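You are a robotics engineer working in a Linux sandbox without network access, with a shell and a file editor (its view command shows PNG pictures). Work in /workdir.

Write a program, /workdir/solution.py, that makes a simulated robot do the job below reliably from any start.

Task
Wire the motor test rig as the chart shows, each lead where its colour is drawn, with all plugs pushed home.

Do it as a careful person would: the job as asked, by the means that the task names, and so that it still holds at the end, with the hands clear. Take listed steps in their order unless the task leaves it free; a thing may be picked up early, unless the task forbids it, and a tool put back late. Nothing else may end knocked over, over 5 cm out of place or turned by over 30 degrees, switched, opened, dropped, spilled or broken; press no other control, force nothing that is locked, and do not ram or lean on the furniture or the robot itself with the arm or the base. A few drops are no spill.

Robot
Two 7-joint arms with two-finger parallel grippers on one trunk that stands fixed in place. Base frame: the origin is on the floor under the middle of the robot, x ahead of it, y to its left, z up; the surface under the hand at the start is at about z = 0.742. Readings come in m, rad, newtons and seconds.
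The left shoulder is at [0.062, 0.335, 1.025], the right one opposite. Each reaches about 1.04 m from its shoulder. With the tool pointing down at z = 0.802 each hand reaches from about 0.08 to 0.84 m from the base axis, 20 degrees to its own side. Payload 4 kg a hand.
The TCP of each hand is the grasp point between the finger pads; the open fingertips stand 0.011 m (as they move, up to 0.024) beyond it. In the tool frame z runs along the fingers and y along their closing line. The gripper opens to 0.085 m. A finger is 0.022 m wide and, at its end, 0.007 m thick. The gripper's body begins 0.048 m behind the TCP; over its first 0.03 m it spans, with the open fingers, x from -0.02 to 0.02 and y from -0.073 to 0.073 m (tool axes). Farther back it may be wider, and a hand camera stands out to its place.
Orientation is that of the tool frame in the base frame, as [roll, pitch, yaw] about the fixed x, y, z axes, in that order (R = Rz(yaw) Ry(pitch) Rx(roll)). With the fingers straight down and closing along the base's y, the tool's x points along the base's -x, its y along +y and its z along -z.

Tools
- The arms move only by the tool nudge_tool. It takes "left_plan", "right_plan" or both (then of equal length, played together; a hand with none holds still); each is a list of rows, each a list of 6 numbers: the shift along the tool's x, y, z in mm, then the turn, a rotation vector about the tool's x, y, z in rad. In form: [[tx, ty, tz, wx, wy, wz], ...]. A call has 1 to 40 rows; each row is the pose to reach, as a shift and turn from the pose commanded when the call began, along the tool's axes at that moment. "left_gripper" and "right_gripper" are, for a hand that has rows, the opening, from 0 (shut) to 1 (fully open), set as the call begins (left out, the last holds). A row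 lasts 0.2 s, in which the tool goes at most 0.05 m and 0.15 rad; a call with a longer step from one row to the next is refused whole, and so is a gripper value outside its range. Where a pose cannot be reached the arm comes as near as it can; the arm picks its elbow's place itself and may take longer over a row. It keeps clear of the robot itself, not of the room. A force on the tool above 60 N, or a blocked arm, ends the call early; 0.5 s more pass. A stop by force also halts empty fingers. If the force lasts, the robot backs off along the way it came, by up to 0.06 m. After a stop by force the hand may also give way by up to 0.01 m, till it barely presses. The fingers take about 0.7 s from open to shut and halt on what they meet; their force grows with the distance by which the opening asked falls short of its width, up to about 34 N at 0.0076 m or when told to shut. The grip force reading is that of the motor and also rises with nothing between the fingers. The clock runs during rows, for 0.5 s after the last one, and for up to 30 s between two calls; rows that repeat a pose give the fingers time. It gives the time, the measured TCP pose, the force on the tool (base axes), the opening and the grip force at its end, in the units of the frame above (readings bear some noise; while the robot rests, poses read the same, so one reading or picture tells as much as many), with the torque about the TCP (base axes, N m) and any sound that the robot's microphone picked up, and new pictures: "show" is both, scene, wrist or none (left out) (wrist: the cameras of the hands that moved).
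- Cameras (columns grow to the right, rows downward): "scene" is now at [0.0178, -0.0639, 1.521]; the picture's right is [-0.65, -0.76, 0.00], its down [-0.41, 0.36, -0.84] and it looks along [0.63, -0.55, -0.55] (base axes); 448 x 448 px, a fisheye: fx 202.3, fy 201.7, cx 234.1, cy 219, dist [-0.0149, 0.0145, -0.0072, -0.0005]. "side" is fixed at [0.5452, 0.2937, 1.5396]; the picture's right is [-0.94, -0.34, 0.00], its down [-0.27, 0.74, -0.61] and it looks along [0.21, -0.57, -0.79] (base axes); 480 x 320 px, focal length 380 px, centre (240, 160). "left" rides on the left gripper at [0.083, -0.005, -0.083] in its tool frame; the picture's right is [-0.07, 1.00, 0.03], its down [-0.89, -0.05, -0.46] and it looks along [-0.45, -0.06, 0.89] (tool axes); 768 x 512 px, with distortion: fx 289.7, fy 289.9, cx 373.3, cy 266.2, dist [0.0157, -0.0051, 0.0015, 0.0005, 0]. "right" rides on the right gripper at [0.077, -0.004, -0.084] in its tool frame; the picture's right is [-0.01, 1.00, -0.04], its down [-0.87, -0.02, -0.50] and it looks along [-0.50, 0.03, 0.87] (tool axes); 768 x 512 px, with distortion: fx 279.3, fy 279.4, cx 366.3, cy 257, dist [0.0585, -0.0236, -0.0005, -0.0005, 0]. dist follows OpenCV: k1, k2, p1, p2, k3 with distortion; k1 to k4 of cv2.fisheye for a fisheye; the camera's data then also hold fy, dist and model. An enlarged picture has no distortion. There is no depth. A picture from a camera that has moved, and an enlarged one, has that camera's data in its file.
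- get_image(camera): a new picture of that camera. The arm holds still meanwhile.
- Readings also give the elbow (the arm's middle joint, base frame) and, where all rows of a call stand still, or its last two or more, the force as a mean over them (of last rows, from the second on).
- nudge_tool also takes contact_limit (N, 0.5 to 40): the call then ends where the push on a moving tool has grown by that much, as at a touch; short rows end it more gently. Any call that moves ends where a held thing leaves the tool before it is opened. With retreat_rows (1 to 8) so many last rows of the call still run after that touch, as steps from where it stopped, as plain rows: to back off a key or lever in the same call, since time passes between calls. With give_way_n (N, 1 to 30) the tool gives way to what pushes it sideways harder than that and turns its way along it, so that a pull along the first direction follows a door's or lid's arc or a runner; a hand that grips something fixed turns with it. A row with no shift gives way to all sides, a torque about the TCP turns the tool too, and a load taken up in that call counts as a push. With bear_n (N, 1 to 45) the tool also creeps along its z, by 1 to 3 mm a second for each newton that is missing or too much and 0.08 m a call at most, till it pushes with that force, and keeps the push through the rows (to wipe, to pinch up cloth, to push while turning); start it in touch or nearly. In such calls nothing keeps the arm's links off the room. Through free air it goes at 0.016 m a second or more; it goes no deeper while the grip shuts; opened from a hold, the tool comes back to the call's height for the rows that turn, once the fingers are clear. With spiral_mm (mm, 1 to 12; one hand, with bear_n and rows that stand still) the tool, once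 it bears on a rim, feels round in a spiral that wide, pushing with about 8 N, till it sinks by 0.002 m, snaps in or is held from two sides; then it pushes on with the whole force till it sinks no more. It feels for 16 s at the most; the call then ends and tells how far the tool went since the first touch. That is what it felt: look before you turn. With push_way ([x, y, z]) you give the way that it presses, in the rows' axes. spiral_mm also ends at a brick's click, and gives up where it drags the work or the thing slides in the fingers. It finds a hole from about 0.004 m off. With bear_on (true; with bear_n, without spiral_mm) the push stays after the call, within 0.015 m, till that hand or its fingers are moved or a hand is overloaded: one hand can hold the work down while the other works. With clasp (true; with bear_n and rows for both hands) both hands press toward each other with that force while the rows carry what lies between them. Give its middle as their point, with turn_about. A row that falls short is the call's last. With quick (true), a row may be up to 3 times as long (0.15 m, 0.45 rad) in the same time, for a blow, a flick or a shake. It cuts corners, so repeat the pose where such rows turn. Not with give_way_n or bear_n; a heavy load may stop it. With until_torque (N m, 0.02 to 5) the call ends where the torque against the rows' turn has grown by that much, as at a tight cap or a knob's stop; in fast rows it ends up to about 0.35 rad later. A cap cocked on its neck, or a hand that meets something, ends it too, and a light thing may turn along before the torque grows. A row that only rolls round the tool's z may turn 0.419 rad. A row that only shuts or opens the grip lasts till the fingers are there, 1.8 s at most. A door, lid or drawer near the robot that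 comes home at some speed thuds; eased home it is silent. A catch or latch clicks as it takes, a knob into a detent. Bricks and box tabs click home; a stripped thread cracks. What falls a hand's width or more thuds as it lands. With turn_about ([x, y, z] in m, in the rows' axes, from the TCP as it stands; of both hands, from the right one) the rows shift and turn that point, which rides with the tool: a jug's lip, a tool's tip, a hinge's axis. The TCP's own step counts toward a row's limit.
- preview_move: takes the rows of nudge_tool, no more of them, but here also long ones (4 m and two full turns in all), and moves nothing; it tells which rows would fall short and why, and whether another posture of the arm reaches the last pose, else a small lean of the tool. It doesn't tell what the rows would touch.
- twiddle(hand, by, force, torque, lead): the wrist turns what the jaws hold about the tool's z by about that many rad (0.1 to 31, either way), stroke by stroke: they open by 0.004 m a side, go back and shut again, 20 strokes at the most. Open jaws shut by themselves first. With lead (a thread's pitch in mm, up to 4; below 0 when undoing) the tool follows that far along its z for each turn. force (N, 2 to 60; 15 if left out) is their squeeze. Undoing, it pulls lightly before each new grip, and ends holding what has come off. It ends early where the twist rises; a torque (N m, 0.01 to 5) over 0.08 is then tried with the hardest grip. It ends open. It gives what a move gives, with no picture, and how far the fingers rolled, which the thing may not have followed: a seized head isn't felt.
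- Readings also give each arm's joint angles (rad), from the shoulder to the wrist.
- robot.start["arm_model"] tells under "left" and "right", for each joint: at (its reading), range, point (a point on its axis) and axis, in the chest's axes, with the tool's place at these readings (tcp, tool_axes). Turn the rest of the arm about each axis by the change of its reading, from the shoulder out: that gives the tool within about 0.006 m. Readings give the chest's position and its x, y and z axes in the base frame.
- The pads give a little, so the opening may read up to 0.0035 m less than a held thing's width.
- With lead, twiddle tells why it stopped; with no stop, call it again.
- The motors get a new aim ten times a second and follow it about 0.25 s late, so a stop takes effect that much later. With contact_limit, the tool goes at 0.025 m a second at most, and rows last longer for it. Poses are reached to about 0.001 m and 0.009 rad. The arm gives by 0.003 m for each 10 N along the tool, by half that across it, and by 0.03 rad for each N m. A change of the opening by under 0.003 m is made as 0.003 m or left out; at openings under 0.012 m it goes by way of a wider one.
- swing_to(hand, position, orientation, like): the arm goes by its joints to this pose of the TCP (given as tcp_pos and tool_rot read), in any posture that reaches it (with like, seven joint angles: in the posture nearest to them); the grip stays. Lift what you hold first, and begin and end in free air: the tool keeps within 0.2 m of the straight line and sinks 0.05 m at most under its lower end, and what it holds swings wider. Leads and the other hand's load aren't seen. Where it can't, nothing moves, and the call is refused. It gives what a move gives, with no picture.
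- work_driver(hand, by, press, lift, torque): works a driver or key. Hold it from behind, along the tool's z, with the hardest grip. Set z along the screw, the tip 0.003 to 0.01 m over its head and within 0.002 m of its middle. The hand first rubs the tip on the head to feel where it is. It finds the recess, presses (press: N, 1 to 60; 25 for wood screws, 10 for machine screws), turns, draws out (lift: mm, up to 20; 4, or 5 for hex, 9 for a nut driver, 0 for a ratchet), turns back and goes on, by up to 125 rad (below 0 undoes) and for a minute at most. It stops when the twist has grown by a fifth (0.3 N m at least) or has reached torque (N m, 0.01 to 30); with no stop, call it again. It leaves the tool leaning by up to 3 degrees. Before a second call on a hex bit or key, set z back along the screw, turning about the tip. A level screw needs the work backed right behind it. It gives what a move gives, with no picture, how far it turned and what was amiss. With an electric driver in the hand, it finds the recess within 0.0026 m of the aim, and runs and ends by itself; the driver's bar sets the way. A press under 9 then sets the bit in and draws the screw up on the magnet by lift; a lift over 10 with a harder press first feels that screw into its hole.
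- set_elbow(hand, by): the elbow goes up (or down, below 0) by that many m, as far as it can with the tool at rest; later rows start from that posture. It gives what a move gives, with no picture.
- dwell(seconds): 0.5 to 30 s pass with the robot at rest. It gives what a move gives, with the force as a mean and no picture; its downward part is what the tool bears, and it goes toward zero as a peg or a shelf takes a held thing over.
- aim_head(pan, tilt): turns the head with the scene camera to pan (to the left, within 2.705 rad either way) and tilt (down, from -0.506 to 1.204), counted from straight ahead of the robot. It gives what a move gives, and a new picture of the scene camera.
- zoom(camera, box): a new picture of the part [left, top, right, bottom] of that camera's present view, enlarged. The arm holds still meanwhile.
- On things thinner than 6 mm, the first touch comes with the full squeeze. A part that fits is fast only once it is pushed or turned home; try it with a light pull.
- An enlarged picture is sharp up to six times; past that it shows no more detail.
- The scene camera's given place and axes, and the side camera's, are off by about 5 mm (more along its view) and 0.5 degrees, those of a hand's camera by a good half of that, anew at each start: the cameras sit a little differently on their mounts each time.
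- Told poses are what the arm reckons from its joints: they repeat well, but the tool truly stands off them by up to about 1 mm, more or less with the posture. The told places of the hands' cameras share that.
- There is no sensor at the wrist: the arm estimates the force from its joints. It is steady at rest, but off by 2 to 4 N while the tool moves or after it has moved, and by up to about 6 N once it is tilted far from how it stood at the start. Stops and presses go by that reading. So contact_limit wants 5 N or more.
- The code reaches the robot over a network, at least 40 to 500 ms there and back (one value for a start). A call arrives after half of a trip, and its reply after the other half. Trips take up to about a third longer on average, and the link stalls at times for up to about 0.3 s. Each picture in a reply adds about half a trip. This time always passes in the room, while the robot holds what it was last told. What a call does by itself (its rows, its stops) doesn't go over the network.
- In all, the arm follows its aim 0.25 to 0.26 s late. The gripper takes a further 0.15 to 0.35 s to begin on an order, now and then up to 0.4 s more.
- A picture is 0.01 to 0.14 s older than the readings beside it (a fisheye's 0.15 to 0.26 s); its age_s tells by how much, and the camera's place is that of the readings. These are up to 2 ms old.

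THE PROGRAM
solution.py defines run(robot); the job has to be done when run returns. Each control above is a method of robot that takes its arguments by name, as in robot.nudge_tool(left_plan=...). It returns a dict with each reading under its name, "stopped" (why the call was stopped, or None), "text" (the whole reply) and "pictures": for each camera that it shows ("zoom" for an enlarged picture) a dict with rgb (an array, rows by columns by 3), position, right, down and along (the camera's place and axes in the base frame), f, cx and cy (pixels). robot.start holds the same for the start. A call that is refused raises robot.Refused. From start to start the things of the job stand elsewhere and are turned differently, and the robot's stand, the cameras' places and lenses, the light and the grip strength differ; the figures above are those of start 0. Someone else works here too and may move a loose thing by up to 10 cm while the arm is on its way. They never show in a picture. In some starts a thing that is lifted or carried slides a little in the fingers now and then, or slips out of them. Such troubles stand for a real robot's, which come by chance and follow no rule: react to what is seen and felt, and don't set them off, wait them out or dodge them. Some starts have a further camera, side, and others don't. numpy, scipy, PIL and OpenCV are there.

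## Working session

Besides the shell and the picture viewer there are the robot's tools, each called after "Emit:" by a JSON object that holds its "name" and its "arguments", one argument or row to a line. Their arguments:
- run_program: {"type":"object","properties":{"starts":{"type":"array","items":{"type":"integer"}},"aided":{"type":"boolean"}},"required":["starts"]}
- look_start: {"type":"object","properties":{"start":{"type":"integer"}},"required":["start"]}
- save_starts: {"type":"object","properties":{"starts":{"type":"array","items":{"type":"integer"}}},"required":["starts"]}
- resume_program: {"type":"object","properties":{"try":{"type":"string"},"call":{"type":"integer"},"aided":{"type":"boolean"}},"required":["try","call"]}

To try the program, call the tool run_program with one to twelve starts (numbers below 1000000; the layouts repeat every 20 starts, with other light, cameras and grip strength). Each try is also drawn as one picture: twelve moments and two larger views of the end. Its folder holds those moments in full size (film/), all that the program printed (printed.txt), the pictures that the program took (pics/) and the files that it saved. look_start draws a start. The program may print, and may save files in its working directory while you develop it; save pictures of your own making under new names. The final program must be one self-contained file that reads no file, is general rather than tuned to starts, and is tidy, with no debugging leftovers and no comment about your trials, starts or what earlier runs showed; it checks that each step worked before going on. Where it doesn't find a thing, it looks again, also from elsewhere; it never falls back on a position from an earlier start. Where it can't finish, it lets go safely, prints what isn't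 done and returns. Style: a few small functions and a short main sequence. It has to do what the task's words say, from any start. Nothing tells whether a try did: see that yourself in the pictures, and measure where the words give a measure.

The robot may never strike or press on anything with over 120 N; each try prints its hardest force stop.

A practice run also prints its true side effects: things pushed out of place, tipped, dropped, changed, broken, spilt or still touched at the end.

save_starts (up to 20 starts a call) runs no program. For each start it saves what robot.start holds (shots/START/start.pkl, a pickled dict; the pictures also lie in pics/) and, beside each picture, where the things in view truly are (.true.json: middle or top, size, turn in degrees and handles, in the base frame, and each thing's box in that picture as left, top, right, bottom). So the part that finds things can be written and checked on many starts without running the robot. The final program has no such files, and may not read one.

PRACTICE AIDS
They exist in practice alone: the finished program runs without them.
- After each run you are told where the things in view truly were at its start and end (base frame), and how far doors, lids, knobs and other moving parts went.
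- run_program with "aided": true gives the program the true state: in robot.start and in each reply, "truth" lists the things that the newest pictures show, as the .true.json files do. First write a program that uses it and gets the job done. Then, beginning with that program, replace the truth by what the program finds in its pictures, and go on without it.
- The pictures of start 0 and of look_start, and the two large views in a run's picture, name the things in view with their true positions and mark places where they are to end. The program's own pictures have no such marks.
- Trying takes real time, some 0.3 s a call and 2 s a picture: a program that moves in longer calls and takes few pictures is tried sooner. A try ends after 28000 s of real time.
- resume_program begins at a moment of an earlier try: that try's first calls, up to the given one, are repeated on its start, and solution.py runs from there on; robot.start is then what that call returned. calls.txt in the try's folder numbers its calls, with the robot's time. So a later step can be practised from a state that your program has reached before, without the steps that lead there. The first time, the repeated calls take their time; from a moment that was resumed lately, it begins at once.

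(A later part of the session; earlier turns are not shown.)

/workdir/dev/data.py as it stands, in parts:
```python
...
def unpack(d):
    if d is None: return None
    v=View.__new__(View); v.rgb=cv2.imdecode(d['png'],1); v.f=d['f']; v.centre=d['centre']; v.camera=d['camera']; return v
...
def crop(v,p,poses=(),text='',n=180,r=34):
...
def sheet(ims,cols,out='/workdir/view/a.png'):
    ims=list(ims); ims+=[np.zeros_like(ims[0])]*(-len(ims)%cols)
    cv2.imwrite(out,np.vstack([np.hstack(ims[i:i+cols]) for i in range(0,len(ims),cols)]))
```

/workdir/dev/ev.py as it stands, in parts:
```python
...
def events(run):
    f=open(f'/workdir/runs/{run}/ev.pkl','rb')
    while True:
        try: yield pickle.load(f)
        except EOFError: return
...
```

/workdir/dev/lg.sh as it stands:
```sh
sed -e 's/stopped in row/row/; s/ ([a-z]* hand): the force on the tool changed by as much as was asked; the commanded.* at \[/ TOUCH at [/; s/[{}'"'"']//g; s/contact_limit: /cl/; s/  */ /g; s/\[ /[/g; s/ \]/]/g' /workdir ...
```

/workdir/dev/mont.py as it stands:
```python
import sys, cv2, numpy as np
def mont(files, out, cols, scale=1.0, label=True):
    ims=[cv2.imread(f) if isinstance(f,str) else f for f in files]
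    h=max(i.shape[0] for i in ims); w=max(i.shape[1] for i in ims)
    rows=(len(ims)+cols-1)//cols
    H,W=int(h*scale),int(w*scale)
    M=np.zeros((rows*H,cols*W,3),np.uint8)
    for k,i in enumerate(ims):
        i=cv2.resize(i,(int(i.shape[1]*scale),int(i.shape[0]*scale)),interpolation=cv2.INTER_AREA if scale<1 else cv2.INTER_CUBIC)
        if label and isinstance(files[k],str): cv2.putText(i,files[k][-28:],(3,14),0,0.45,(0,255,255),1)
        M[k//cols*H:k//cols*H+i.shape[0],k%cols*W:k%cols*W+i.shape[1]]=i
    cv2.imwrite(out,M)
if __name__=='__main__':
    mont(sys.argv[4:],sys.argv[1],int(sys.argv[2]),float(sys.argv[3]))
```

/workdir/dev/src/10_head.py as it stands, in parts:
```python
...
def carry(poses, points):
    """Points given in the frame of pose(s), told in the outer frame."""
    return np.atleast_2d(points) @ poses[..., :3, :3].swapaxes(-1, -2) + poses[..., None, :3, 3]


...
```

```bash
cd /workdir; sh dev/lg.sh 012_start0 | cut -c1-210 | head -170
```

```text
[12 21s] chart [0 1 1 2 0 2 3 4 3 4]
[23 45s] swing
[24 45s] SETBACK a place cannot be looked at < run loose_plugs use calibrate look
[32 60s] swing
[34 65s] swing
[36 68s] calibrated right [562.6 -256.6 743.] [147. 146. 128.]
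[48 85s] SURVEY orange 1.05 [226 101 7] | blue 1.00 [263 93 7] | yellow 0.90 [13 80 7] | blue 0.88 [274 65 7] | red 0.77 [-73 88 7] | red 0.68 [-125 80 7] | black 0.91 [-264 143 7] | orange 0.81 [309 160 7] | b
[54 94s] INSPECT right orange 0.99 at [225.5 101. 4.7] pin [-1. 0.3 -0.] sl [-0.3 -1. 0.] moved 2
[54 94s] plan 6.6 grasp 3.6 o52 sq0 slant 76.1 z [-0.2 -0.1 -1.] socket None None
[63 112s] picked w 23.7 miss [-1.1 0. -1.4] F [0.8 0.7 -0.7]
[69 132s] laid [14.7 186. 9.5] pin [-0.8 0.6 0.]
[76 141s] INSPECT right orange 0.91 at [15.5 188.2 6.6] pin [-0.9 0.4 0.] sl [-0.4 -0.9 -0.2] moved 4
[76 141s] plan 2.3 grasp 1.3 o20 sq1 slant 35.5 z [-0.8 0.4 -0.5] socket 5 [0. 1.]
[80 151s] swing
[84 157s] picked w 12.0 miss [-0. 0. 0.3] F [2. 2.3 -0.9]
[86 161s] in hand 0.67 d [1.1 -0.5 -1.2] tip(plug axes) [0.5 11.4 -1.8] slant 35.5 52.6 w 12.0
[90 170s] in hand 0.75 d [1. 0.5 -0.6] tip(plug axes) [-0.5 -1.1 0.4] slant 52.6 48.8 w 12.0
[92 190s] play bear_n: 30, spiral_mm: 4 at [49.7 -1.2 85.1] d [1.2 -1.2 -5.2] F [0.3 2. 9.] w 12.0
[94 191s] in hand 0.68 d [-0.6 -0.4 -2.1] tip(plug axes) [0.4 1.8 -1.9] slant 48.8 49.8 w 12.0
[96 210s] play bear_n: 30, spiral_mm: 4 at [39.5 1.1 79.4] d [-4.1 1.6 -8.7] F [-5.7 3.3 5.1] w 12.0
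[98 211s] in hand 0.40 d [-4.5 0.4 2.5] tip(plug axes) [-0.4 -4.7 -1.8] slant 49.8 50.0 w 12.0
[100 220s] play bear_n: 30, spiral_mm: 4 row 3 (right hand): it sank and bears again, or is held from two sides; the commanded pose is now t at [65.1 0.5 62.1] d [8.7 0.6 -24.1] F [-2.1 1.7 1.1] w 12.0
[109 233s] PRESS 5 None
[115 240s] INSPECT right blue 1.01 at [266.5 89.3 5.3] pin [1. 0.1 0.] sl [-0.1 1. 0.] moved 6
[115 240s] plan 4.5 grasp 1.5 o56 sq0 slant 142.2 z [-0. 0.2 -1.] socket None None
[123 254s] picked w 48.0 miss [-0.2 0. -1.1] F [0.9 1.1 -1.5]
[129 271s] laid [191.4 224.4 9.1] pin [0.6 -0.8 0.]
[135 277s] INSPECT right blue 0.75 at [189.6 222.5 8.2] pin [0.5 -0.9 0.1] sl [0.8 0.4 0.4] moved 3
[135 277s] plan 4.9 grasp 1.4 o41 sq0 slant -99.4 z [0. 0.1 -1.] socket None None
[144 293s] picked w 32.4 miss [-0.8 0. -1.2] F [3.4 0.9 -1.8]
[150 308s] laid [137.4 252. 10.2] pin [1. -0.1 0.]
[157 317s] INSPECT right blue 0.88 at [138.4 250.2 9.] pin [0.9 -0.3 0.3] sl [0.2 0.9 0.3] moved 2
[157 317s] plan 5.7 grasp 1.7 o57 sq0 slant -156.2 z [0.1 0.3 -1.] socket None None
[166 334s] picked w 48.4 miss [0.7 0. -0.8] F [1.6 -0.6 -0.2]
[169 343s] swing
[171 351s] swing
[175 356s] laid [159.4 197.1 13.6] pin [0.9 0.4 0.3]
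[177 363s] swing
[179 374s] swing
[185 381s] INSPECT right yellow 1.05 at [13. 79.8 7.5] pin [0.9 -0.4 -0.] sl [0.4 0.9 -0.] moved 1
[185 381s] plan 4.7 grasp 1.6 o40 sq0 slant 97.6 z [0. 0.1 -1.] socket None None
[195 400s] picked w 31.6 miss [-0. 0. -0.9] F [0. 1.4 0.2]
[198 408s] swing
[200 415s] swing
[204 422s] laid [16.5 184.9 9.5] pin [0.9 0.3 -0.]
[206 427s] swing
[208 433s] swing
[210 441s] swing
[216 448s] INSPECT right yellow 0.99 at [18.5 187.4 4.8] pin [0.9 0.4 0.1] sl [-0.4 0.9 0.1] moved 6
[216 448s] plan 4.7 grasp 1.2 o20 sq1 slant -95.9 z [-0. 0. -1.] socket None None
[225 463s] picked w 12.0 miss [0.6 0. -0.4] F [1.9 0.7 0.7]
[231 477s] laid [73.3 169.6 9.6] pin [0.9 0.4 0.1]
[238 486s] INSPECT right yellow 0.96 at [69.3 168.4 10.1] pin [0.8 0.3 0.4] sl [-0.4 0.9 0.] moved 4
[238 486s] plan 4.7 grasp 0.7 o20 sq1 slant -116.7 z [-0. -0. -1.] socket None None
[247 502s] picked w 12.0 miss [1.4 0. -0.1] F [3.2 1.3 -0.4]
[253 516s] laid [19.4 197.2 13.6] pin [0.8 0.4 0.4]
[260 525s] INSPECT right blue -0.38 at [272.2 60.8 -1.5] pin [-0. -0.2 -1.] sl [0. 1. -0.2] moved 9
[260 525s] SETBACK no loose plug is there < <module> run run wire handle plan
[268 536s] INSPECT right red 0.98 at [-73.1 87. 6.1] pin [0.9 -0.4 0.2] sl [0.4 0.9 -0.1] moved 1
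[268 536s] plan 4.6 grasp 1.6 o42 sq0 slant -107.3 z [-0. -0.1 -1.] socket None None
[276 551s] picked w 33.1 miss [-0.1 0. -0.1] F [1.7 2.2 -0.7]
[280 563s] swing
[284 569s] laid [-40.3 196.9 9.4] pin [-0.1 1. 0.2]
[291 578s] INSPECT right red 0.95 at [-41.3 190.3 4.7] pin [0.4 0.9 -0.1] sl [-0.9 0.4 0.1] moved 8
[291 578s] plan 3.0 grasp 2.0 o19 sq1 slant 38.4 z [0.3 0.7 -0.7] socket 2 [0. 1.]
[294 586s] swing
[298 592s] picked w 12.0 miss [0.3 0. 0.] F [2.6 0.5 -2.]
[300 596s] in hand 0.98 d [1.4 -0.1 -2.1] tip(plug axes) [0.1 10.4 -1.8] slant 38.4 52.4 w 12.0
[303 605s] in hand 0.91 d [0.1 -0.1 0.2] tip(plug axes) [0.1 0.1 0.2] slant 52.4 52.9 w 12.0
[305 624s] play bear_n: 30, spiral_mm: 4 at [-93.6 -1. 84.4] d [-0.2 -0.7 -4.6] F [-5.1 2.4 6.6] w 12.0
[307 626s] in hand 0.80 d [-1.4 0.4 2.7] tip(plug axes) [-0.4 -8.2 0.1] slant 52.9 43.7 w 12.0
[309 631s] play bear_n: 30, spiral_mm: 4 row 3 (right hand): it sank and bears again, or is held from two sides; the commanded pose is now t at [-93. 1.1 75.3] d [3.9 1. -17.9] F [-1.9 2.5 -1.2] w 12.0
[317 644s] play cl8 row 8 TOUCH at [-115.3 1.3 97.8] d [-0.3 1.3 12.1] F [-0.6 0.7 0.4] w 0.0
[318 646s] heard: snap
[318 646s] play bear_n: 45 at [-116. 1.3 92.6] d [-0.7 0. -5.2] F [4.2 -8. 40.1] w 0.0
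[319 647s] PRESS 2 -1.1
[321 649s] swing
[326 653s] INSPECT right red 0.81 at [-128.2 80.1 9.1] pin [-0.7 0.7 -0.3] sl [-0.7 -0.7 -0.] moved 4
[326 653s] plan 6.0 grasp 2.5 o43 sq0 slant 61.5 z [0. 0. -1.] socket None None
[334 667s] picked w 32.8 miss [-0.7 0. -0.1] F [2. 2.1 -3.]
[335 670s] SETBACK there is no way to lay the plug down < <module> run run wire handle lay_down
[345 684s] INSPECT right black 0.89 at [-264.1 143.2 4.9] pin [1. 0.2 0.] sl [-0.2 1. 0.] moved 2
[345 684s] plan 4.0 grasp 1.0 o20 sq1 slant -106.7 z [-0.3 0. -1.] socket None None
[354 699s] picked w 12.0 miss [-0.2 0. 0.2] F [1.1 2.7 -0.2]
[360 716s] laid [-113.9 209.5 8.2] pin [1. -0.2 0.]
[366 724s] INSPECT right black 0.80 at [-117.8 211.1 5.5] pin [1. -0.3 0.] sl [0.3 1. 0.] moved 5
[366 724s] plan 4.4 grasp 0.8 o20 sq1 slant 103.7 z [-0.2 0.1 -1.] socket None None
[375 739s] picked w 12.3 miss [0.2 0. 0.2] F [1.7 1.1 -0.9]
[381 753s] laid [-183.4 215.8 8.9] pin [0.8 -0.6 0.]
[388 762s] INSPECT right black 0.86 at [-179.9 216.4 4.9] pin [1. -0.2 -0.] sl [0.2 1. -0.] moved 5
[388 762s] plan 5.1 grasp 1.0 o20 sq1 slant 116.7 z [-0.5 0.1 -0.9] socket None None
[397 777s] picked w 12.0 miss [0.7 0. -0.] F [0.9 3.7 -1.]
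[403 790s] laid [-225.5 181.3 8.] pin [1. -0.2 -0.]
[410 800s] INSPECT right orange 0.96 at [255.3 181.1 3.8] pin [-0.7 0.7 -0.1] sl [-0.7 -0.7 0.] moved 58
[410 800s] plan 2.7 grasp 1.3 o20 sq1 slant 34.2 z [-0.5 0.6 -0.6] socket 5 [0. 1.]
[413 808s] swing
[417 814s] picked w 2.9 miss [-0.9 0. 0.8] F [2.4 2.6 -1.4]
[423 832s] laid [69.5 191.3 8.6] pin [-0.7 0.7 -0.1]
[430 841s] INSPECT right orange -0.30 at [70.6 192.8 24.4] pin [-0.1 0.1 -1.] sl [0.5 -0.9 -0.2] moved 16
[430 841s] SETBACK no loose plug is there < <module> run run wire handle plan
[434 849s] swing
[439 853s] INSPECT right black 0.76 at [-269.7 100.7 4.5] pin [0.3 -1. -0.] sl [1. 0.3 0.] moved 30
[439 853s] plan 5.3 grasp 0.8 o20 sq1 slant 100.0 z [-0.1 0.2 -1.] socket None None
[449 872s] picked w 12.0 miss [-0. 0. -0.6] F [1.8 0.8 -2.5]
[452 884s] swing
[454 896s] swing
[458 902s] laid [-83.2 219.1 8.8] pin [0.8 -0.6 -0.]
[460 909s] swing
[462 912s] swing
[464 922s] swing
[470 929s] INSPECT right black 0.71 at [-84.8 219.9 8.] pin [0.8 -0.5 0.2] sl [0.5 0.9 0.] moved 2
[470 929s] plan 5.8 grasp 0.8 o20 sq1 slant 120.6 z [-0.2 0.2 -1.] socket None None
[479 945s] picked w 12.0 miss [-0.5 0. 0.1] F [3.2 2.7 0.5]
[482 952s] swing
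[487 964s] laid [-139.6 247.9 11.4] pin [0.3 -0.9 0.2]
[489 979s] swing
[491 987s] swing
[497 994s] INSPECT right black 0.62 at [-137. 245.9 8.5] pin [0.5 -0.8 0.4] sl [0.8 0.6 -0.] moved 4
[497 994s] plan 6.6 grasp 1.0 o20 sq1 slant 133.0 z [-0.2 0.3 -0.9] socket None None
[506 1011s] picked w 12.0 miss [0. 0. -0.7] F [1.7 2.1 -2.8]
[512 1026s] laid [-39.9 210.6 12.3] pin [0.9 -0.2 0.4]
[519 1036s] INSPECT right yellow 1.03 at [214. 148.5 5.] pin [-0.2 1. 0.] sl [-1. -0.2 0.] moved 43
[519 1036s] plan 6.4 grasp 1.9 o21 sq0 slant 85.2 z [0.1 0.1 -1.] socket None None
[527 1049s] picked w 12.0 miss [-0. 0. -0.8] F [1.9 0.8 -0.6]
[533 1062s] laid [247.2 186.4 8.2] pin [-0.5 0.8 -0.]
[539 1069s] INSPECT right yellow 1.03 at [246.3 185.8 4.3] pin [-0.5 0.9 -0.1] sl [-0.9 -0.5 0.1] moved 4
[539 1069s] plan 3.4 grasp 2.3 o17 sq1 slant 40.3 z [-0.4 0.6 -0.7] socket 8 [0. 1.]
[542 1077s] swing
[546 1083s] picked w 12.0 miss [0.7 0. -0.4] F [1.5 2.3 -1.]
[548 1087s] in hand 0.90 d [0.9 -0.3 -0.8] tip(plug axes) [0.3 7.1 -0.6] slant 40.3 50.6 w 12.0
[551 1096s] in hand 0.83 d [1.1 -0.2 -1.5] tip(plug axes) [0.2 2. -0.1] slant 50.6 50.9 w 12.0
[553 1107s] play bear_n: 30, spiral_mm: 4 row 3 (right hand): it sank and bears again, or is held from two sides; the commanded pose is now t at [206.1 -0.3 79.5] d [5.9 0.1 -9.9] F [-4. 2.6 0.2] w 12.0
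[555 1108s] in hand 0.78 d [-0.7 -0.1 0.8] tip(plug axes) [0.1 -1.2 -0.1] slant 50.9 50.7 w 12.0
[557 1119s] play bear_n: 30, spiral_mm: 4 row 3 (right hand): it sank and bears again, or is held from two sides; the commanded pose is now t at [204.9 -0.2 78.4] d [7.6 0.3 -11.] F [-3.2 2.3 -0.7] w 12.0
[559 1120s] in hand 0.85 d [-0.6 0.3 1.6] tip(plug axes) [-0.3 4.9 -0.1] slant 50.7 62.2 w 12.0
[561 1133s] play bear_n: 30, spiral_mm: 4 row 3 (right hand): it sank and bears again, or is held from two sides; the commanded pose is now t at [211. 2.3 75.5] d [1.7 2.5 -9.6] F [-3.6 1. -0.1] w 12.0
[562 1134s] SETBACK the pin did not find the socket < _run_code <module> run run wire handle insert
[562 1134s] SETBACK there is no way to lay the plug down < <module> run run wire handle lay_down
[579 1158s] SURVEY orange 0.92 [231 233 7] | red 0.67 [-130 79 7] | black 0.42 [-24 124 37] | yellow 0.62 [63 174 7] | black 0.44 [-204 178 7] | black 0.34 [-188 38 47] | blue 0.33 [131 199 7] | orange 0.29 [44
[585 1168s] INSPECT right orange 1.09 at [230.4 233.4 4.3] pin [-0.9 0.3 -0.] sl [-0.3 -0.9 0.] moved 3
[585 1168s] plan 5.7 grasp 1.6 o56 sq0 slant 63.3 z [0.1 0.1 -1.] socket None None
[590 1179s] swing
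[592 1185s] swing
[594 1190s] swing
[598 1197s] picked w 48.0 miss [0.5 0. -0.] F [0.4 1.9 -1.2]
[604 1215s] laid [61.8 239.3 8.2] pin [-0.9 0.4 -0.]
[606 1220s] swing
[608 1229s] swing
[610 1236s] swing
[615 1240s] INSPECT right orange 0.95 at [63. 239.9 6.] pin [-1. 0.3 0.] sl [-0.2 -0.9 0.4] moved 3
[615 1240s] plan 5.9 grasp 1.3 o56 sq0 slant -109.9 z [0. 0.1 -1.] socket None None
[620 1251s] swing
[622 1257s] swing
[624 1263s] swing
[628 1270s] picked w 48.0 miss [0.3 0. 0.1] F [1. 0.5 -2.5]
[634 1285s] laid [9.3 171.5 10.2] pin [-1. 0.3 0.]
[636 1291s] swing
[638 1302s] swing
[644 1310s] INSPECT right orange 0.90 at [11.3 171.9 7.6] pin [-1. 0.2 0.] sl [-0.1 -0.8 0.6] moved 3
[644 1310s] plan 6.2 grasp 1.2 o57 sq0 slant 117.4 z [0. 0. -1.] socket None None
[650 1323s] swing
[655 1331s] picked w 48.4 miss [0.5 0. -0.7] F [1.7 -0.2 -0.5]
[656 1335s] SETBACK there is no way to lay the plug down < <module> run run wire handle lay_down
[667 1355s] INSPECT right red 0.79 at [-130.3 79. 7.8] pin [-0.7 0.7 -0.1] sl [-0.7 -0.7 -0.1] moved 1
[667 1355s] plan 6.6 grasp 2.5 o39 sq0 slant -79.6 z [-0. 0. -1.] socket None None
[677 1376s] picked w 22.7 miss [0.6 0. -0.3] F [11.2 1. -5.3]
[678 1379s] SETBACK there is no way to lay the plug down < <module> run run wire handle lay_down
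[679 1383s] play cl8 row 16 TOUCH at [-133.2 89.7 59.7] d [1.9 4.3 26.] F [-1. 3.8 -0.6] w 20.4
[690 1398s] INSPECT right black -0.05 at [-20.1 124.5 33.2] pin [-0. 0.1 -1.] sl [1. 0. -0.] moved 5
[690 1398s] SETBACK no loose plug is there < <module> run run wire handle plan
```

View /workdir/runs/012_start0/film.png

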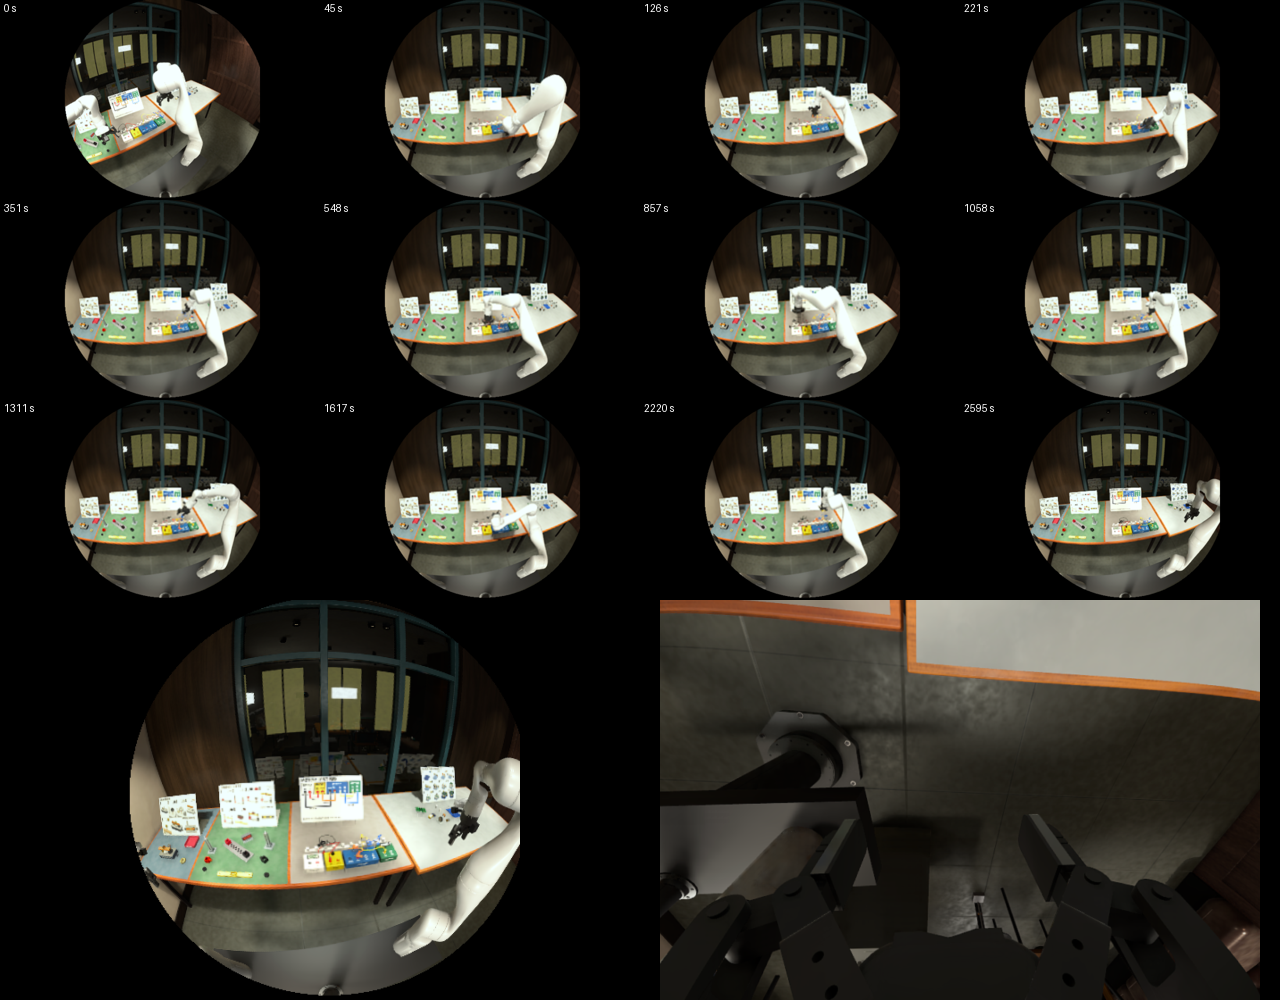

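```bash
cd /workdir; sh dev/lg.sh 012_start15 | grep -v "swing" | grep -B3 -A9 "in hand" | grep -v INSPECT | cut -c1-170 | sed 's/row 3 (right hand): it sank and bears again, or is held from two sides; the commanded pose is now t/SANK/' | head -150
```

```text
[55 113s] plan 3.9 grasp 0.9 o20 sq1 slant -91.7 z [0. 0.1 -1.] socket 8 [0.7 0.7]
[62 131s] picked w 12.1 miss [-0.8 0. -0.7] F [1.1 -0.1 -1.]
[64 134s] in hand 0.63 d [-0.1 0.2 0.3] tip(plug axes) [0.2 -2. 0.] slant -91.7 -88.8 w 12.1
[68 145s] in hand 0.70 d [0.7 -0.5 -0.8] tip(plug axes) [-0.5 -1. -0.7] slant -88.8 -85.8 w 12.1
[70 165s] play bear_n: 30, spiral_mm: 4 SANK at [194.9 -17.2 69.8] d [0.8 -
[79 181s] play cl8 row 7 TOUCH at [179.6 0.5 98.] d [-0.4 0.5 12.2] F [-0.3 2.6 1.3] w 0.0
[80 183s] heard: snap
[80 183s] play bear_n: 45 at [179.3 1.4 93.8] d [-0.3 0.9 -4.2] F [-2.4 -6.5 42.9] w 0.0
[81 184s] PRESS 8 -0.1
[88 195s] plan 6.4 grasp 3.4 o42 sq0 slant -87.9 z [-0.1 0.1 -1.] socket None None
[97 216s] picked w 2.8 miss [0.7 0. 0.4] F [19.2 1.2 -33.4]
[98 217s] play cl14 row 1 (right hand): the held thing left the tool; the commanded pose is now the measured one at [70.5 100.6 72.5] d [1.4 0.3 -52.5] F [-0.6 0.9 -0.5] 
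--
[167 352s] plan 2.7 grasp 1.5 o20 sq1 slant 31.9 z [0. 0.8 -0.6] socket 7 [0. 1.]
[173 367s] picked w 13.6 miss [0.5 0. 0.9] F [1.9 -0.4 -0.9]
[175 371s] in hand 0.70 d [-0.3 -0.7 2.] tip(plug axes) [0.7 -1.8 1.6] slant 31.9 31.0 w 13.3
[178 382s] in hand 0.46 d [1.3 0.4 -0.4] tip(plug axes) [-0.4 2.9 0.3] slant 31.0 33.6 w 13.3
[180 402s] play bear_n: 30, spiral_mm: 4 at [137.7 -1.8 87.2] d [4.2 -1.6 -11.4] F [1.7 3.5 11.8] w 12.1
[182 404s] in hand 0.45 d [-1.8 -0.1 -0.9] tip(plug axes) [0.1 -3.7 -1.8] slant 33.6 28.9 w 12.1
[184 415s] play bear_n: 30, spiral_mm: 4 SANK at [135.3 -1.8 81.5] d [6.5 -
[192 429s] play cl8 row 7 TOUCH at [112.6 1.2 99.4] d [-0.4 1.2 13.6] F [-0.1 1. 0.7] w 0.0
[193 431s] play bear_n: 45 at [112. 2.7 98.5] d [-0.6 1.5 -0.9] F [-1.2 -8.4 44.4] w 0.0
[194 432s] PRESS 7 4.7
[201 442s] plan 2.3 grasp 0.9 o20 sq1 slant 40.2 z [-0.8 0.2 -0.6] socket 3 [0. 1.]
[209 460s] picked w 12.1 miss [0.5 0. -0.1] F [2.2 2.2 -0.3]
[211 464s] in hand 0.85 d [-0.3 -0.8 1.5] tip(plug axes) [0.8 1.1 0.8] slant 40.2 44.3 w 12.1
[215 477s] in hand 0.80 d [-0.4 0.1 2.6] tip(plug axes) [-0.1 -2.4 1.6] slant 44.3 43.8 w 12.1
[217 489s] play bear_n: 30, spiral_mm: 4 SANK at [-49.9 -0.6 84.8] d [1.4 0
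[219 490s] in hand 0.85 d [-0.6 0.6 1.] tip(plug axes) [-0.6 -1.9 0.3] slant 43.8 42.4 w 12.1
[221 499s] play bear_n: 30, spiral_mm: 4 SANK at [-50.5 -0.8 84.3] d [4.2 -
[229 513s] play cl8 row 7 TOUCH at [-75.1 1.3 99.6] d [-0.1 1.3 13.8] F [0.2 1.8 0.4] w 0.0
[230 516s] heard: snap
[230 516s] play bear_n: 45 at [-75.5 1.8 93.9] d [-0.4 0.5 -5.7] F [3.9 -8.9 43.] w 0.0
[231 517s] PRESS 3 0.1
[238 526s] plan 3.6 grasp 2.2 o20 sq1 slant 28.4 z [-0.9 0. -0.5] socket 2 [0. 1.]
[246 544s] picked w 12.1 miss [0.2 0. -0.1] F [1.8 2.3 0.]
[248 548s] in hand 0.71 d [0.6 -0.5 1.5] tip(plug axes) [0.5 -0.4 1.5] slant 28.4 28.0 w 12.1
[252 561s] in hand 0.71 d [-1.2 0.6 0.4] tip(plug axes) [-0.6 1.6 -0.3] slant 28.0 33.0 w 12.1
[254 568s] play bear_n: 30, spiral_mm: 4 SANK at [-92.6 0.2 84.7] d [1.3 0.
[262 582s] play cl8 row 7 TOUCH at [-115.5 1.5 99.4] d [-0.5 1.5 13.6] F [0.5 -0.5 0.5] w 0.0
[263 584s] heard: snap
[263 584s] play bear_n: 45 at [-115.8 1.9 93.8] d [-0.3 0.4 -5.6] F [5.2 -10.1 44.3] w 0.0
[264 586s] PRESS 2 -0.0
[271 599s] SETBACK no loose plug is there < <module> run run wire handle plan
[280 616s] plan 4.7 grasp 1.7 o43 sq0 slant -88.3 z [-0. 0.1 -1.] socket None None
--
[304 672s] plan 4.3 grasp 3.1 o20 sq1 slant 29.0 z [0.7 0.5 -0.5] socket 0 [0. 1.]
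[312 692s] picked w 12.4 miss [-1. 0. 2.5] F [-0.6 -0.5 -0.1]
[314 696s] in hand 0.60 d [0.4 -0.4 2.4] tip(plug axes) [0.4 -2. 2.3] slant 29.0 26.8 w 12.1
[317 707s] in hand 0.88 d [3.1 0.3 -4.] tip(plug axes) [-0.3 2.5 -2.2] slant 26.8 23.2 w 12.1
[319 713s] play bear_n: 30, spiral_mm: 4 SANK at [-206.5 0.3 91.6] d [0.9 0
[321 715s] in hand 0.82 d [0. 0.2 0.5] tip(plug axes) [-0.2 -0.8 0.4] slant 23.2 22.1 w 12.1
[323 726s] play bear_n: 30, spiral_mm: 4 SANK at [-203.7 0.1 87.9] d [8. -0
[332 743s] play cl8 row 7 TOUCH at [-219.9 0.7 99.9] d [0.1 0.7 14.1] F [0.5 1.5 2.3] w 0.0
[333 745s] play bear_n: 45 at [-220.6 0.8 99.8] d [-0.6 0.1 -0.1] F [9.1 -9.1 44.9] w 0.0
[334 747s] PRESS 0 6.0
[341 756s] plan 4.9 grasp 1.3 o56 sq0 slant 156.0 z [-0.1 0.1 -1.] socket None None
[349 772s] picked w 48.0 miss [-0.4 0. -0.2] F [-0.1 0.1 -1.4]
[355 789s] laid [-233.1 201.6 8.8] pin [-1. -0.2 0.]
[361 797s] plan 2.5 grasp 0.9 o20 sq1 slant 30.4 z [-0.9 -0. -0.5] socket 4 [0. 1.]
[369 818s] picked w 12.1 miss [0.5 0. -0.9] F [3.1 1.5 -0.1]
[371 822s] in hand 0.73 d [0.9 -0.8 0.1] tip(plug axes) [0.8 -5.8 -0.2] slant 30.4 19.1 w 12.1
[375 838s] in hand 0.71 d [-0.2 0.7 0.4] tip(plug axes) [-0.7 2.7 0.2] slant 19.1 24.2 w 12.1
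[377 846s] heard: snap
[377 846s] play bear_n: 30, spiral_mm: 4 SANK at [3.9 0.4 74.6] d [2.7 0.5 
[385 861s] play cl8 row 9 TOUCH at [-13.2 0.4 94.2] d [-0.2 0.4 8.4] F [1.6 1.8 0.3] w 0.0
[386 863s] play bear_n: 45 at [-13.3 0.9 94.] d [-0.1 0.5 -0.2] F [4.8 -9.6 46.] w 0.0
[387 864s] PRESS 4 0.2
[400 886s] SURVEY red 0.63 [-48 130 7] | orange 0.88 [138 148 7] | yellow 0.56 [33 90 7] | blue 0.27 [61 70 7] | blue 0.31 [-88 72 7] | yellow 0.13 [-123 54 47] | orange 
[406 896s] plan 4.8 grasp 1.8 o21 sq0 slant 76.9 z [-0. 0. -1.] socket None None
[414 913s] picked w 12.4 miss [0.3 0. 0.7] F [1.4 -0.3 -1.3]
--
[426 937s] plan 2.1 grasp 1.1 o20 sq1 slant 34.9 z [0.5 0.5 -0.7] socket 1 [0. 1.]
[435 960s] picked w 12.1 miss [0.3 0. 0.3] F [1.2 -2.9 -1.2]
[437 964s] in hand 0.70 d [-1.4 0.4 3.6] tip(plug axes) [-0.4 -4. 2.1] slant 34.9 33.6 w 12.1
[442 979s] in hand 0.86 d [0.4 -0.2 -0.2] tip(plug axes) [0.2 3.6 -0.1] slant 33.6 39.1 w 12.1
[444 988s] play bear_n: 30, spiral_mm: 4 SANK at [-157.6 0.5 76.] d [-0.4 0
[452 1003s] play cl8 row 7 TOUCH at [-180.2 0.7 98.6] d [-0.2 0.7 12.8] F [0.8 0.6 1.3] w 0.0
[453 1005s] heard: snap
[453 1005s] play bear_n: 45 at [-181.3 0.9 93.8] d [-1.1 0.2 -4.8] F [6.8 -11.4 43.2] w 0.0
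[454 1006s] PRESS 1 -0.0
[461 1017s] plan 4.5 grasp 1.4 o43 sq0 slant -91.4 z [-0. -0.1 -1.] socket None None
[474 1050s] picked w 32.9 miss [-0.5 0. 0.1] F [1.1 -1. -1.4]
[480 1067s] laid [23.3 184.9 9.3] pin [-0.7 0.7 -0.]
--
[643 1409s] plan 3.7 grasp 2.3 o17 sq1 slant 44.4 z [0.6 0.4 -0.7] socket 9 [0. 1.]
[652 1432s] picked w 12.4 miss [-0.8 0. 0.1] F [0.4 -3.6 -0.5]
[654 1436s] in hand 0.90 d [1.7 -0.2 -0.2] tip(plug axes) [0.2 2.1 1.] slant 44.4 45.7 w 12.4
[659 1449s] in hand 0.81 d [1.7 0.2 0.2] tip(plug axes) [-0.2 7.5 0.7] slant 45.7 57.1 w 12.1
[661 1470s] play bear_n: 30, spiral_mm: 4 at [243.7 -0.5 83.5] d [0.4 -0.6 -5.6] F [-0.9 0.4 8.1] w 12.1
[663 1472s] in hand 0.97 d [-1.7 0. 2.] tip(plug axes) [-0. -1.8 -0.3] slant 57.1 58.4 w 12.1
[665 1492s] play bear_n: 30, spiral_mm: 4 at [240.4 0. 82.8] d [-1.8 0. -5.4] F [-2.3 2.3 9.3] w 12.1
[667 1493s] in hand 0.96 d [-0. -0.3 -0.7] tip(plug axes) [0.3 2. -0.4] slant 58.4 61.0 w 12.1
[669 1507s] play bear_n: 30, spiral_mm: 4 SANK at [254.6 -2.5 77.1] d [4.5 
[670 1508s] SETBACK the pin did not find the socket < _run_code <module> run run wire handle insert
[670 1508s] SETBACK there is no way to lay the plug down < <module> run run wire handle lay_down
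[671 1511s] play cl8 row 8 TOUCH at [250.8 0.6 81.3] d [0.6 0.9 13.1] F [-2.8 1.6 1.9] w 12.1
[681 1526s] SETBACK no loose plug is there < <module> run run wire handle plan
[689 1539s] SETBACK no loose plug is there < <module> run run wire handle plan
[693 1549s] END real 1976 cpu 78
```

```bash
cd /workdir/dev; cat data.py lib.py | head -80; cat > h.py <<'E'
from ev import *
T=[]
for r in sys.argv[1].split(','):
  for e in events(r):
    if e['kind']=='hand' and (len(sys.argv)<3 or e['n'] in eval(sys.argv[2])):
        v=unpack(e['views'][0]); P=e['plug'][0]
        T.append(crop(v,carry(P,12*Z)[0],[P],f"{r[9:]} {e['n']} f{e['plug'][2]:.2f}",260,42))
print(len(T)); sheet(T[:30],6)
E
python3 h.py 012_start0,012_start15 "[86,90,94,98,300,303,307,548,551,555,559,64,68,175,178,182,314,317,321,371,375,654,659,663]"
```

```text
from lib import *
import pickle,glob
from mont import mont
def unpack(d):
    if d is None: return None
    v=View.__new__(View); v.rgb=cv2.imdecode(d['png'],1); v.f=d['f']; v.centre=d['centre']; v.camera=d['camera']; return v
def bgr(i): return np.ascontiguousarray(i[...,::-1])
def datasets(pat='0[01][09]_*'):
    for f in sorted(glob.glob(f'/workdir/runs/{pat}/data.pkl')):
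        D=pickle.load(open(f,'rb')); D['name']=f.split('/')[-2].split('start')[1]; yield D
def mosaic(views,step=1.5):
    G=grid(-460,440,-40,340,6,step); im=np.zeros(G.shape,np.uint8); best=np.full(G.shape[:2],1e9)
    for v in views:
        if v is None: continue
        d=np.where(v.shows(G),abs(G[...,0]-v.camera[0,3]),1e9); m=d<best; im[m]=v.colours(G)[m]; best=np.minimum(best,d)
    return im
EDGES=[(np.array(a)*[6,6,15],np.array(b)*[6,6,15]) for a in product((-1,1),repeat=3) for b in product((-1,1),repeat=3) if a<b and sum(i!=j for i,j in zip(a,b))==1]+[(15*Z,33*Z),(6*X+8*Z,16*X+8*Z)]
def crop(v,p,poses=(),text='',n=180,r=34):
    c=v.pixels(p); h=v.f*r/np.linalg.norm(v.camera[:3,3]-p); k=n/2/h
    M=np.array([[k,0,n/2-c[0]*k],[0,k,n/2-c[1]*k]])
    im=bgr(cv2.warpAffine(v.rgb,M,(n,n),flags=cv2.INTER_LINEAR))
    im=(255*(im/255)**0.7).astype(np.uint8)
    for P,col in zip(poses,((0,255,0),(255,0,255),(255,255,0))):
        for a,b in EDGES:
            q=(v.pixels(carry(P,np.array([a,b])))-c)*k+n/2
            cv2.line(im,tuple((q[0]*16).astype(int)),tuple((q[1]*16).astype(int)),col,1,cv2.LINE_AA,4)
    cv2.putText(im,text,(2,12),0,0.42,(0,0,0),3); cv2.putText(im,text,(2,12),0,0.42,(255,255,255),1)
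    return im
def sheet(ims,cols,out='/workdir/view/a.png'):
    ims=list(ims); ims+=[np.zeros_like(ims[0])]*(-len(ims)%cols)
    cv2.imwrite(out,np.vstack([np.hstack(ims[i:i+cols]) for i in range(0,len(ims),cols)]))
import glob as _g
for _f in sorted(_g.glob('/workdir/dev/src/*.py')): exec(compile(open(_f).read(),_f,'exec'))
np.set_printoptions(precision=2,suppress=True,linewidth=200)
24
```

View /workdir/view/a.png

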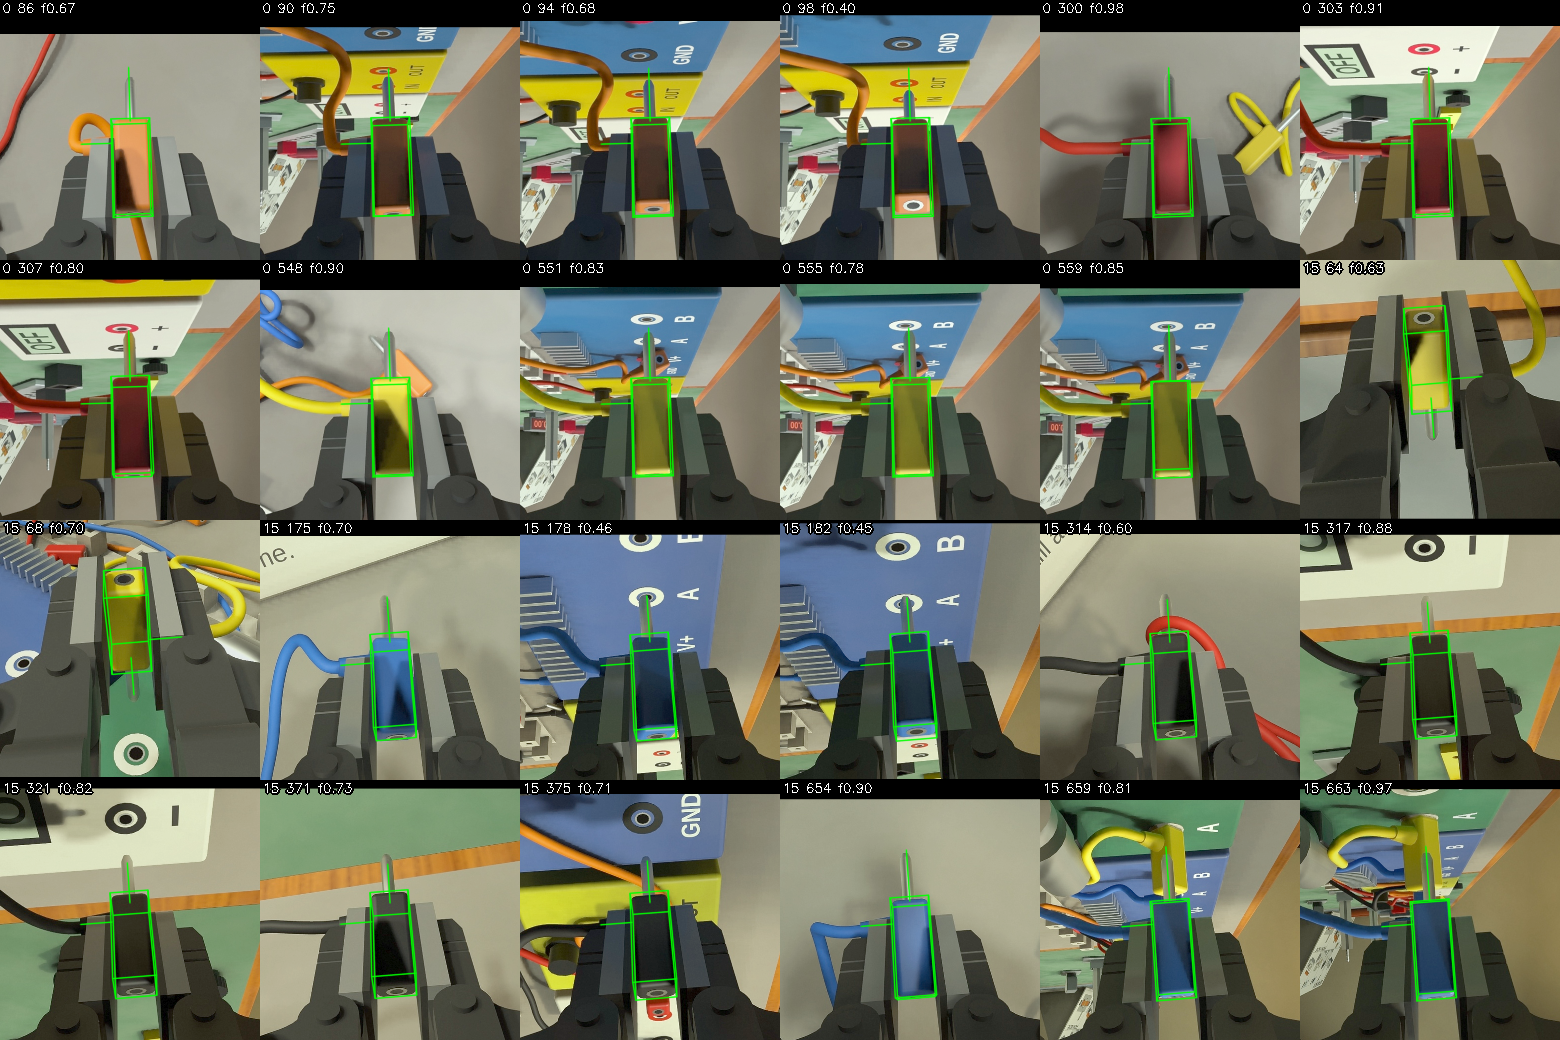

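```bash
cd /workdir/dev; cat t12.py | head -40; ls ../shots; python3 -c "
import pickle,numpy as np
s=pickle.load(open('../shots/0/start.pkl','rb')); print(s['arm_model']['right']['range'])"; sh lg.sh 012_start3 | grep -E "PRESS|bear_n: 45|snap|68|exceed|above" | cut -c1-220
```

```text
from data import *
import time,types
GT=pickle.load(open('gt2.pkl','rb')); T=Terrain()
for D in datasets():
    if D['name']!='15': continue
    robot=types.SimpleNamespace(start=pickle.load(open(f'/workdir/shots/{D["name"]}/start.pkl','rb')))
    a=Arm(robot,'right',T); a.rig=D['rig']
    P,c,f=GT['15'][4]; print(P)
    for g in grasps(T,P,np.zeros((0,3))):
        if g.square: print(round(g.cost,1),np.degrees(np.arctan2(g.held[0,2],g.held[2,2])).round(),g.tool[:3,2],round(g.opening),round(reach_cost(a,g.tool),1),min([round(p.cost,1) for p in insertions(a,g,[3,5])]+[99]))
0
1
10
11
12
13
14
15
16
17
18
19
2
20
21
24
3
4
40
44
5
6
64
7
8
9
[[-3.05433, 3.05433], [-2.19911, 2.19911], [-3.05433, 3.05433], [0.03491, 2.53073], [-3.05433, 3.05433], [-2.04204, 2.04204], [-3.05433, 3.05433]]
[49 99s] SURVEY orange 0.78 [-348 127 7] | orange 0.71 [-309 130 7] | yellow 0.59 [298 88 7] | blue 0.86 [237 211 7] | black 0.49 [-118 89 7] | black 0.43 [-6 86 7] | blue 0.71 [158 166 7] | yellow 0.39 [242 98 7] | red 
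[68 134s] swing
[138 299s] heard: snap
[138 299s] play bear_n: 45 row 6 (right hand): the force on the tool passed its limit at 68 N (the readings are from after the at [72.7 2.6 94.7] d [0.1 2.3 -2.] F [-0.8 -2.9 4.] w 0.0
[139 300s] PRESS 6 1.0
[291 686s] play bear_n: 30, spiral_mm: 4 at [3.2 1.1 93.3] d [0.3 0.6 -5.5] F [1.3 -0.9 10.2] w 11.9
[292 688s] SETBACK the pin did not find the socket < _run_code <module> run run wire handle insert
[497 1177s] heard: snap
[497 1177s] play bear_n: 45 at [-116.4 0.7 92.4] d [-1.1 -0. -4.2] F [1.6 -14. 44.4] w 0.0
[498 1178s] PRESS 2 -1.4
[515 1204s] SURVEY blue 0.99 [106 225 7] | orange 0.76 [-185 268 7] | blue 0.56 [136 184 7] | orange 0.52 [-248 199 7] | black 0.48 [-93 165 7] | red 0.43 [-289 233 7] | black 0.18 [185 66 47] | black 0.18 [-18 75 7] | b
[562 1329s] in hand 0.87 d [-2.6 -0.6 2.3] tip(plug axes) [-0.6 2. -1.5] slant 66.7 68.5 w 11.9
[577 1369s] INSPECT right orange 0.98 at [-184.3 268.8 4.5] pin [0.1 -1. 0.] sl [1. 0.1 0.2] moved 3
[681 1592s] INSPECT right orange -0.20 at [-248.2 200.6 5.2] pin [-0.2 0.3 0.9] sl [0.7 -0.6 0.3] moved 3
[681 1592s] SETBACK no loose plug is there < <module> run run wire handle plan
[689 1605s] INSPECT right black 0.44 at [-95.8 162.6 7.] pin [1. 0.2 0.1] sl [-0.1 0.3 0.9] moved 4
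[689 1605s] plan 7.7 grasp 2.2 o17 sq0 slant -90.7 z [0.1 0. -1.] socket None None
[719 1668s] picked w 11.9 miss [1.4 0. 0.2] F [-0.7 3.2 0.3]
[725 1684s] laid [-202.8 227.3 9.] pin [0.8 -0.6 -0.]
[836 1897s] SURVEY blue 0.85 [199 184 7] | blue 0.40 [129 7 47] | orange 0.68 [24 240 7] | orange 0.63 [-152 205 7] | red 0.38 [-226 247 7] | black 0.25 [27 124 37] | black 0.19 [-190 36 47] | black 0.26 [-96 164 7] | bl
[942 2125s] heard: snap
[942 2125s] play bear_n: 30, spiral_mm: 4 row 3 (right hand): it sank and bears again, or is held from two sides; the commanded pose is now t at [-53.5 8.9 68.7] d [1.7 0.9 -23.3] F [-0.9 1.3 3.1] w 11.9
[951 2140s] play bear_n: 45 at [-75.1 1.6 92.4] d [-0.1 0.7 0.] F [3.8 -13.5 45.4] w 0.0
[952 2142s] PRESS 3 -1.4
[968 2171s] picked w 29.9 miss [-0. 0. -1.1] F [0.9 1.9 1.]
[1055 2368s] INSPECT right red 0.59 at [-233.2 191.9 3.5] pin [1. -0. 0.1] sl [-0.1 -0. 1.] moved 11
[1055 2368s] plan 7.6 grasp 1.3 o20 sq0 slant -140.6 z [-0.7 0.1 -0.7] socket None None
[1144 2547s] INSPECT right yellow -0.13 at [-59.9 68.1 37.1] pin [1. -0.1 -0.1] sl [-0.1 -1. 0.1] moved 11
```

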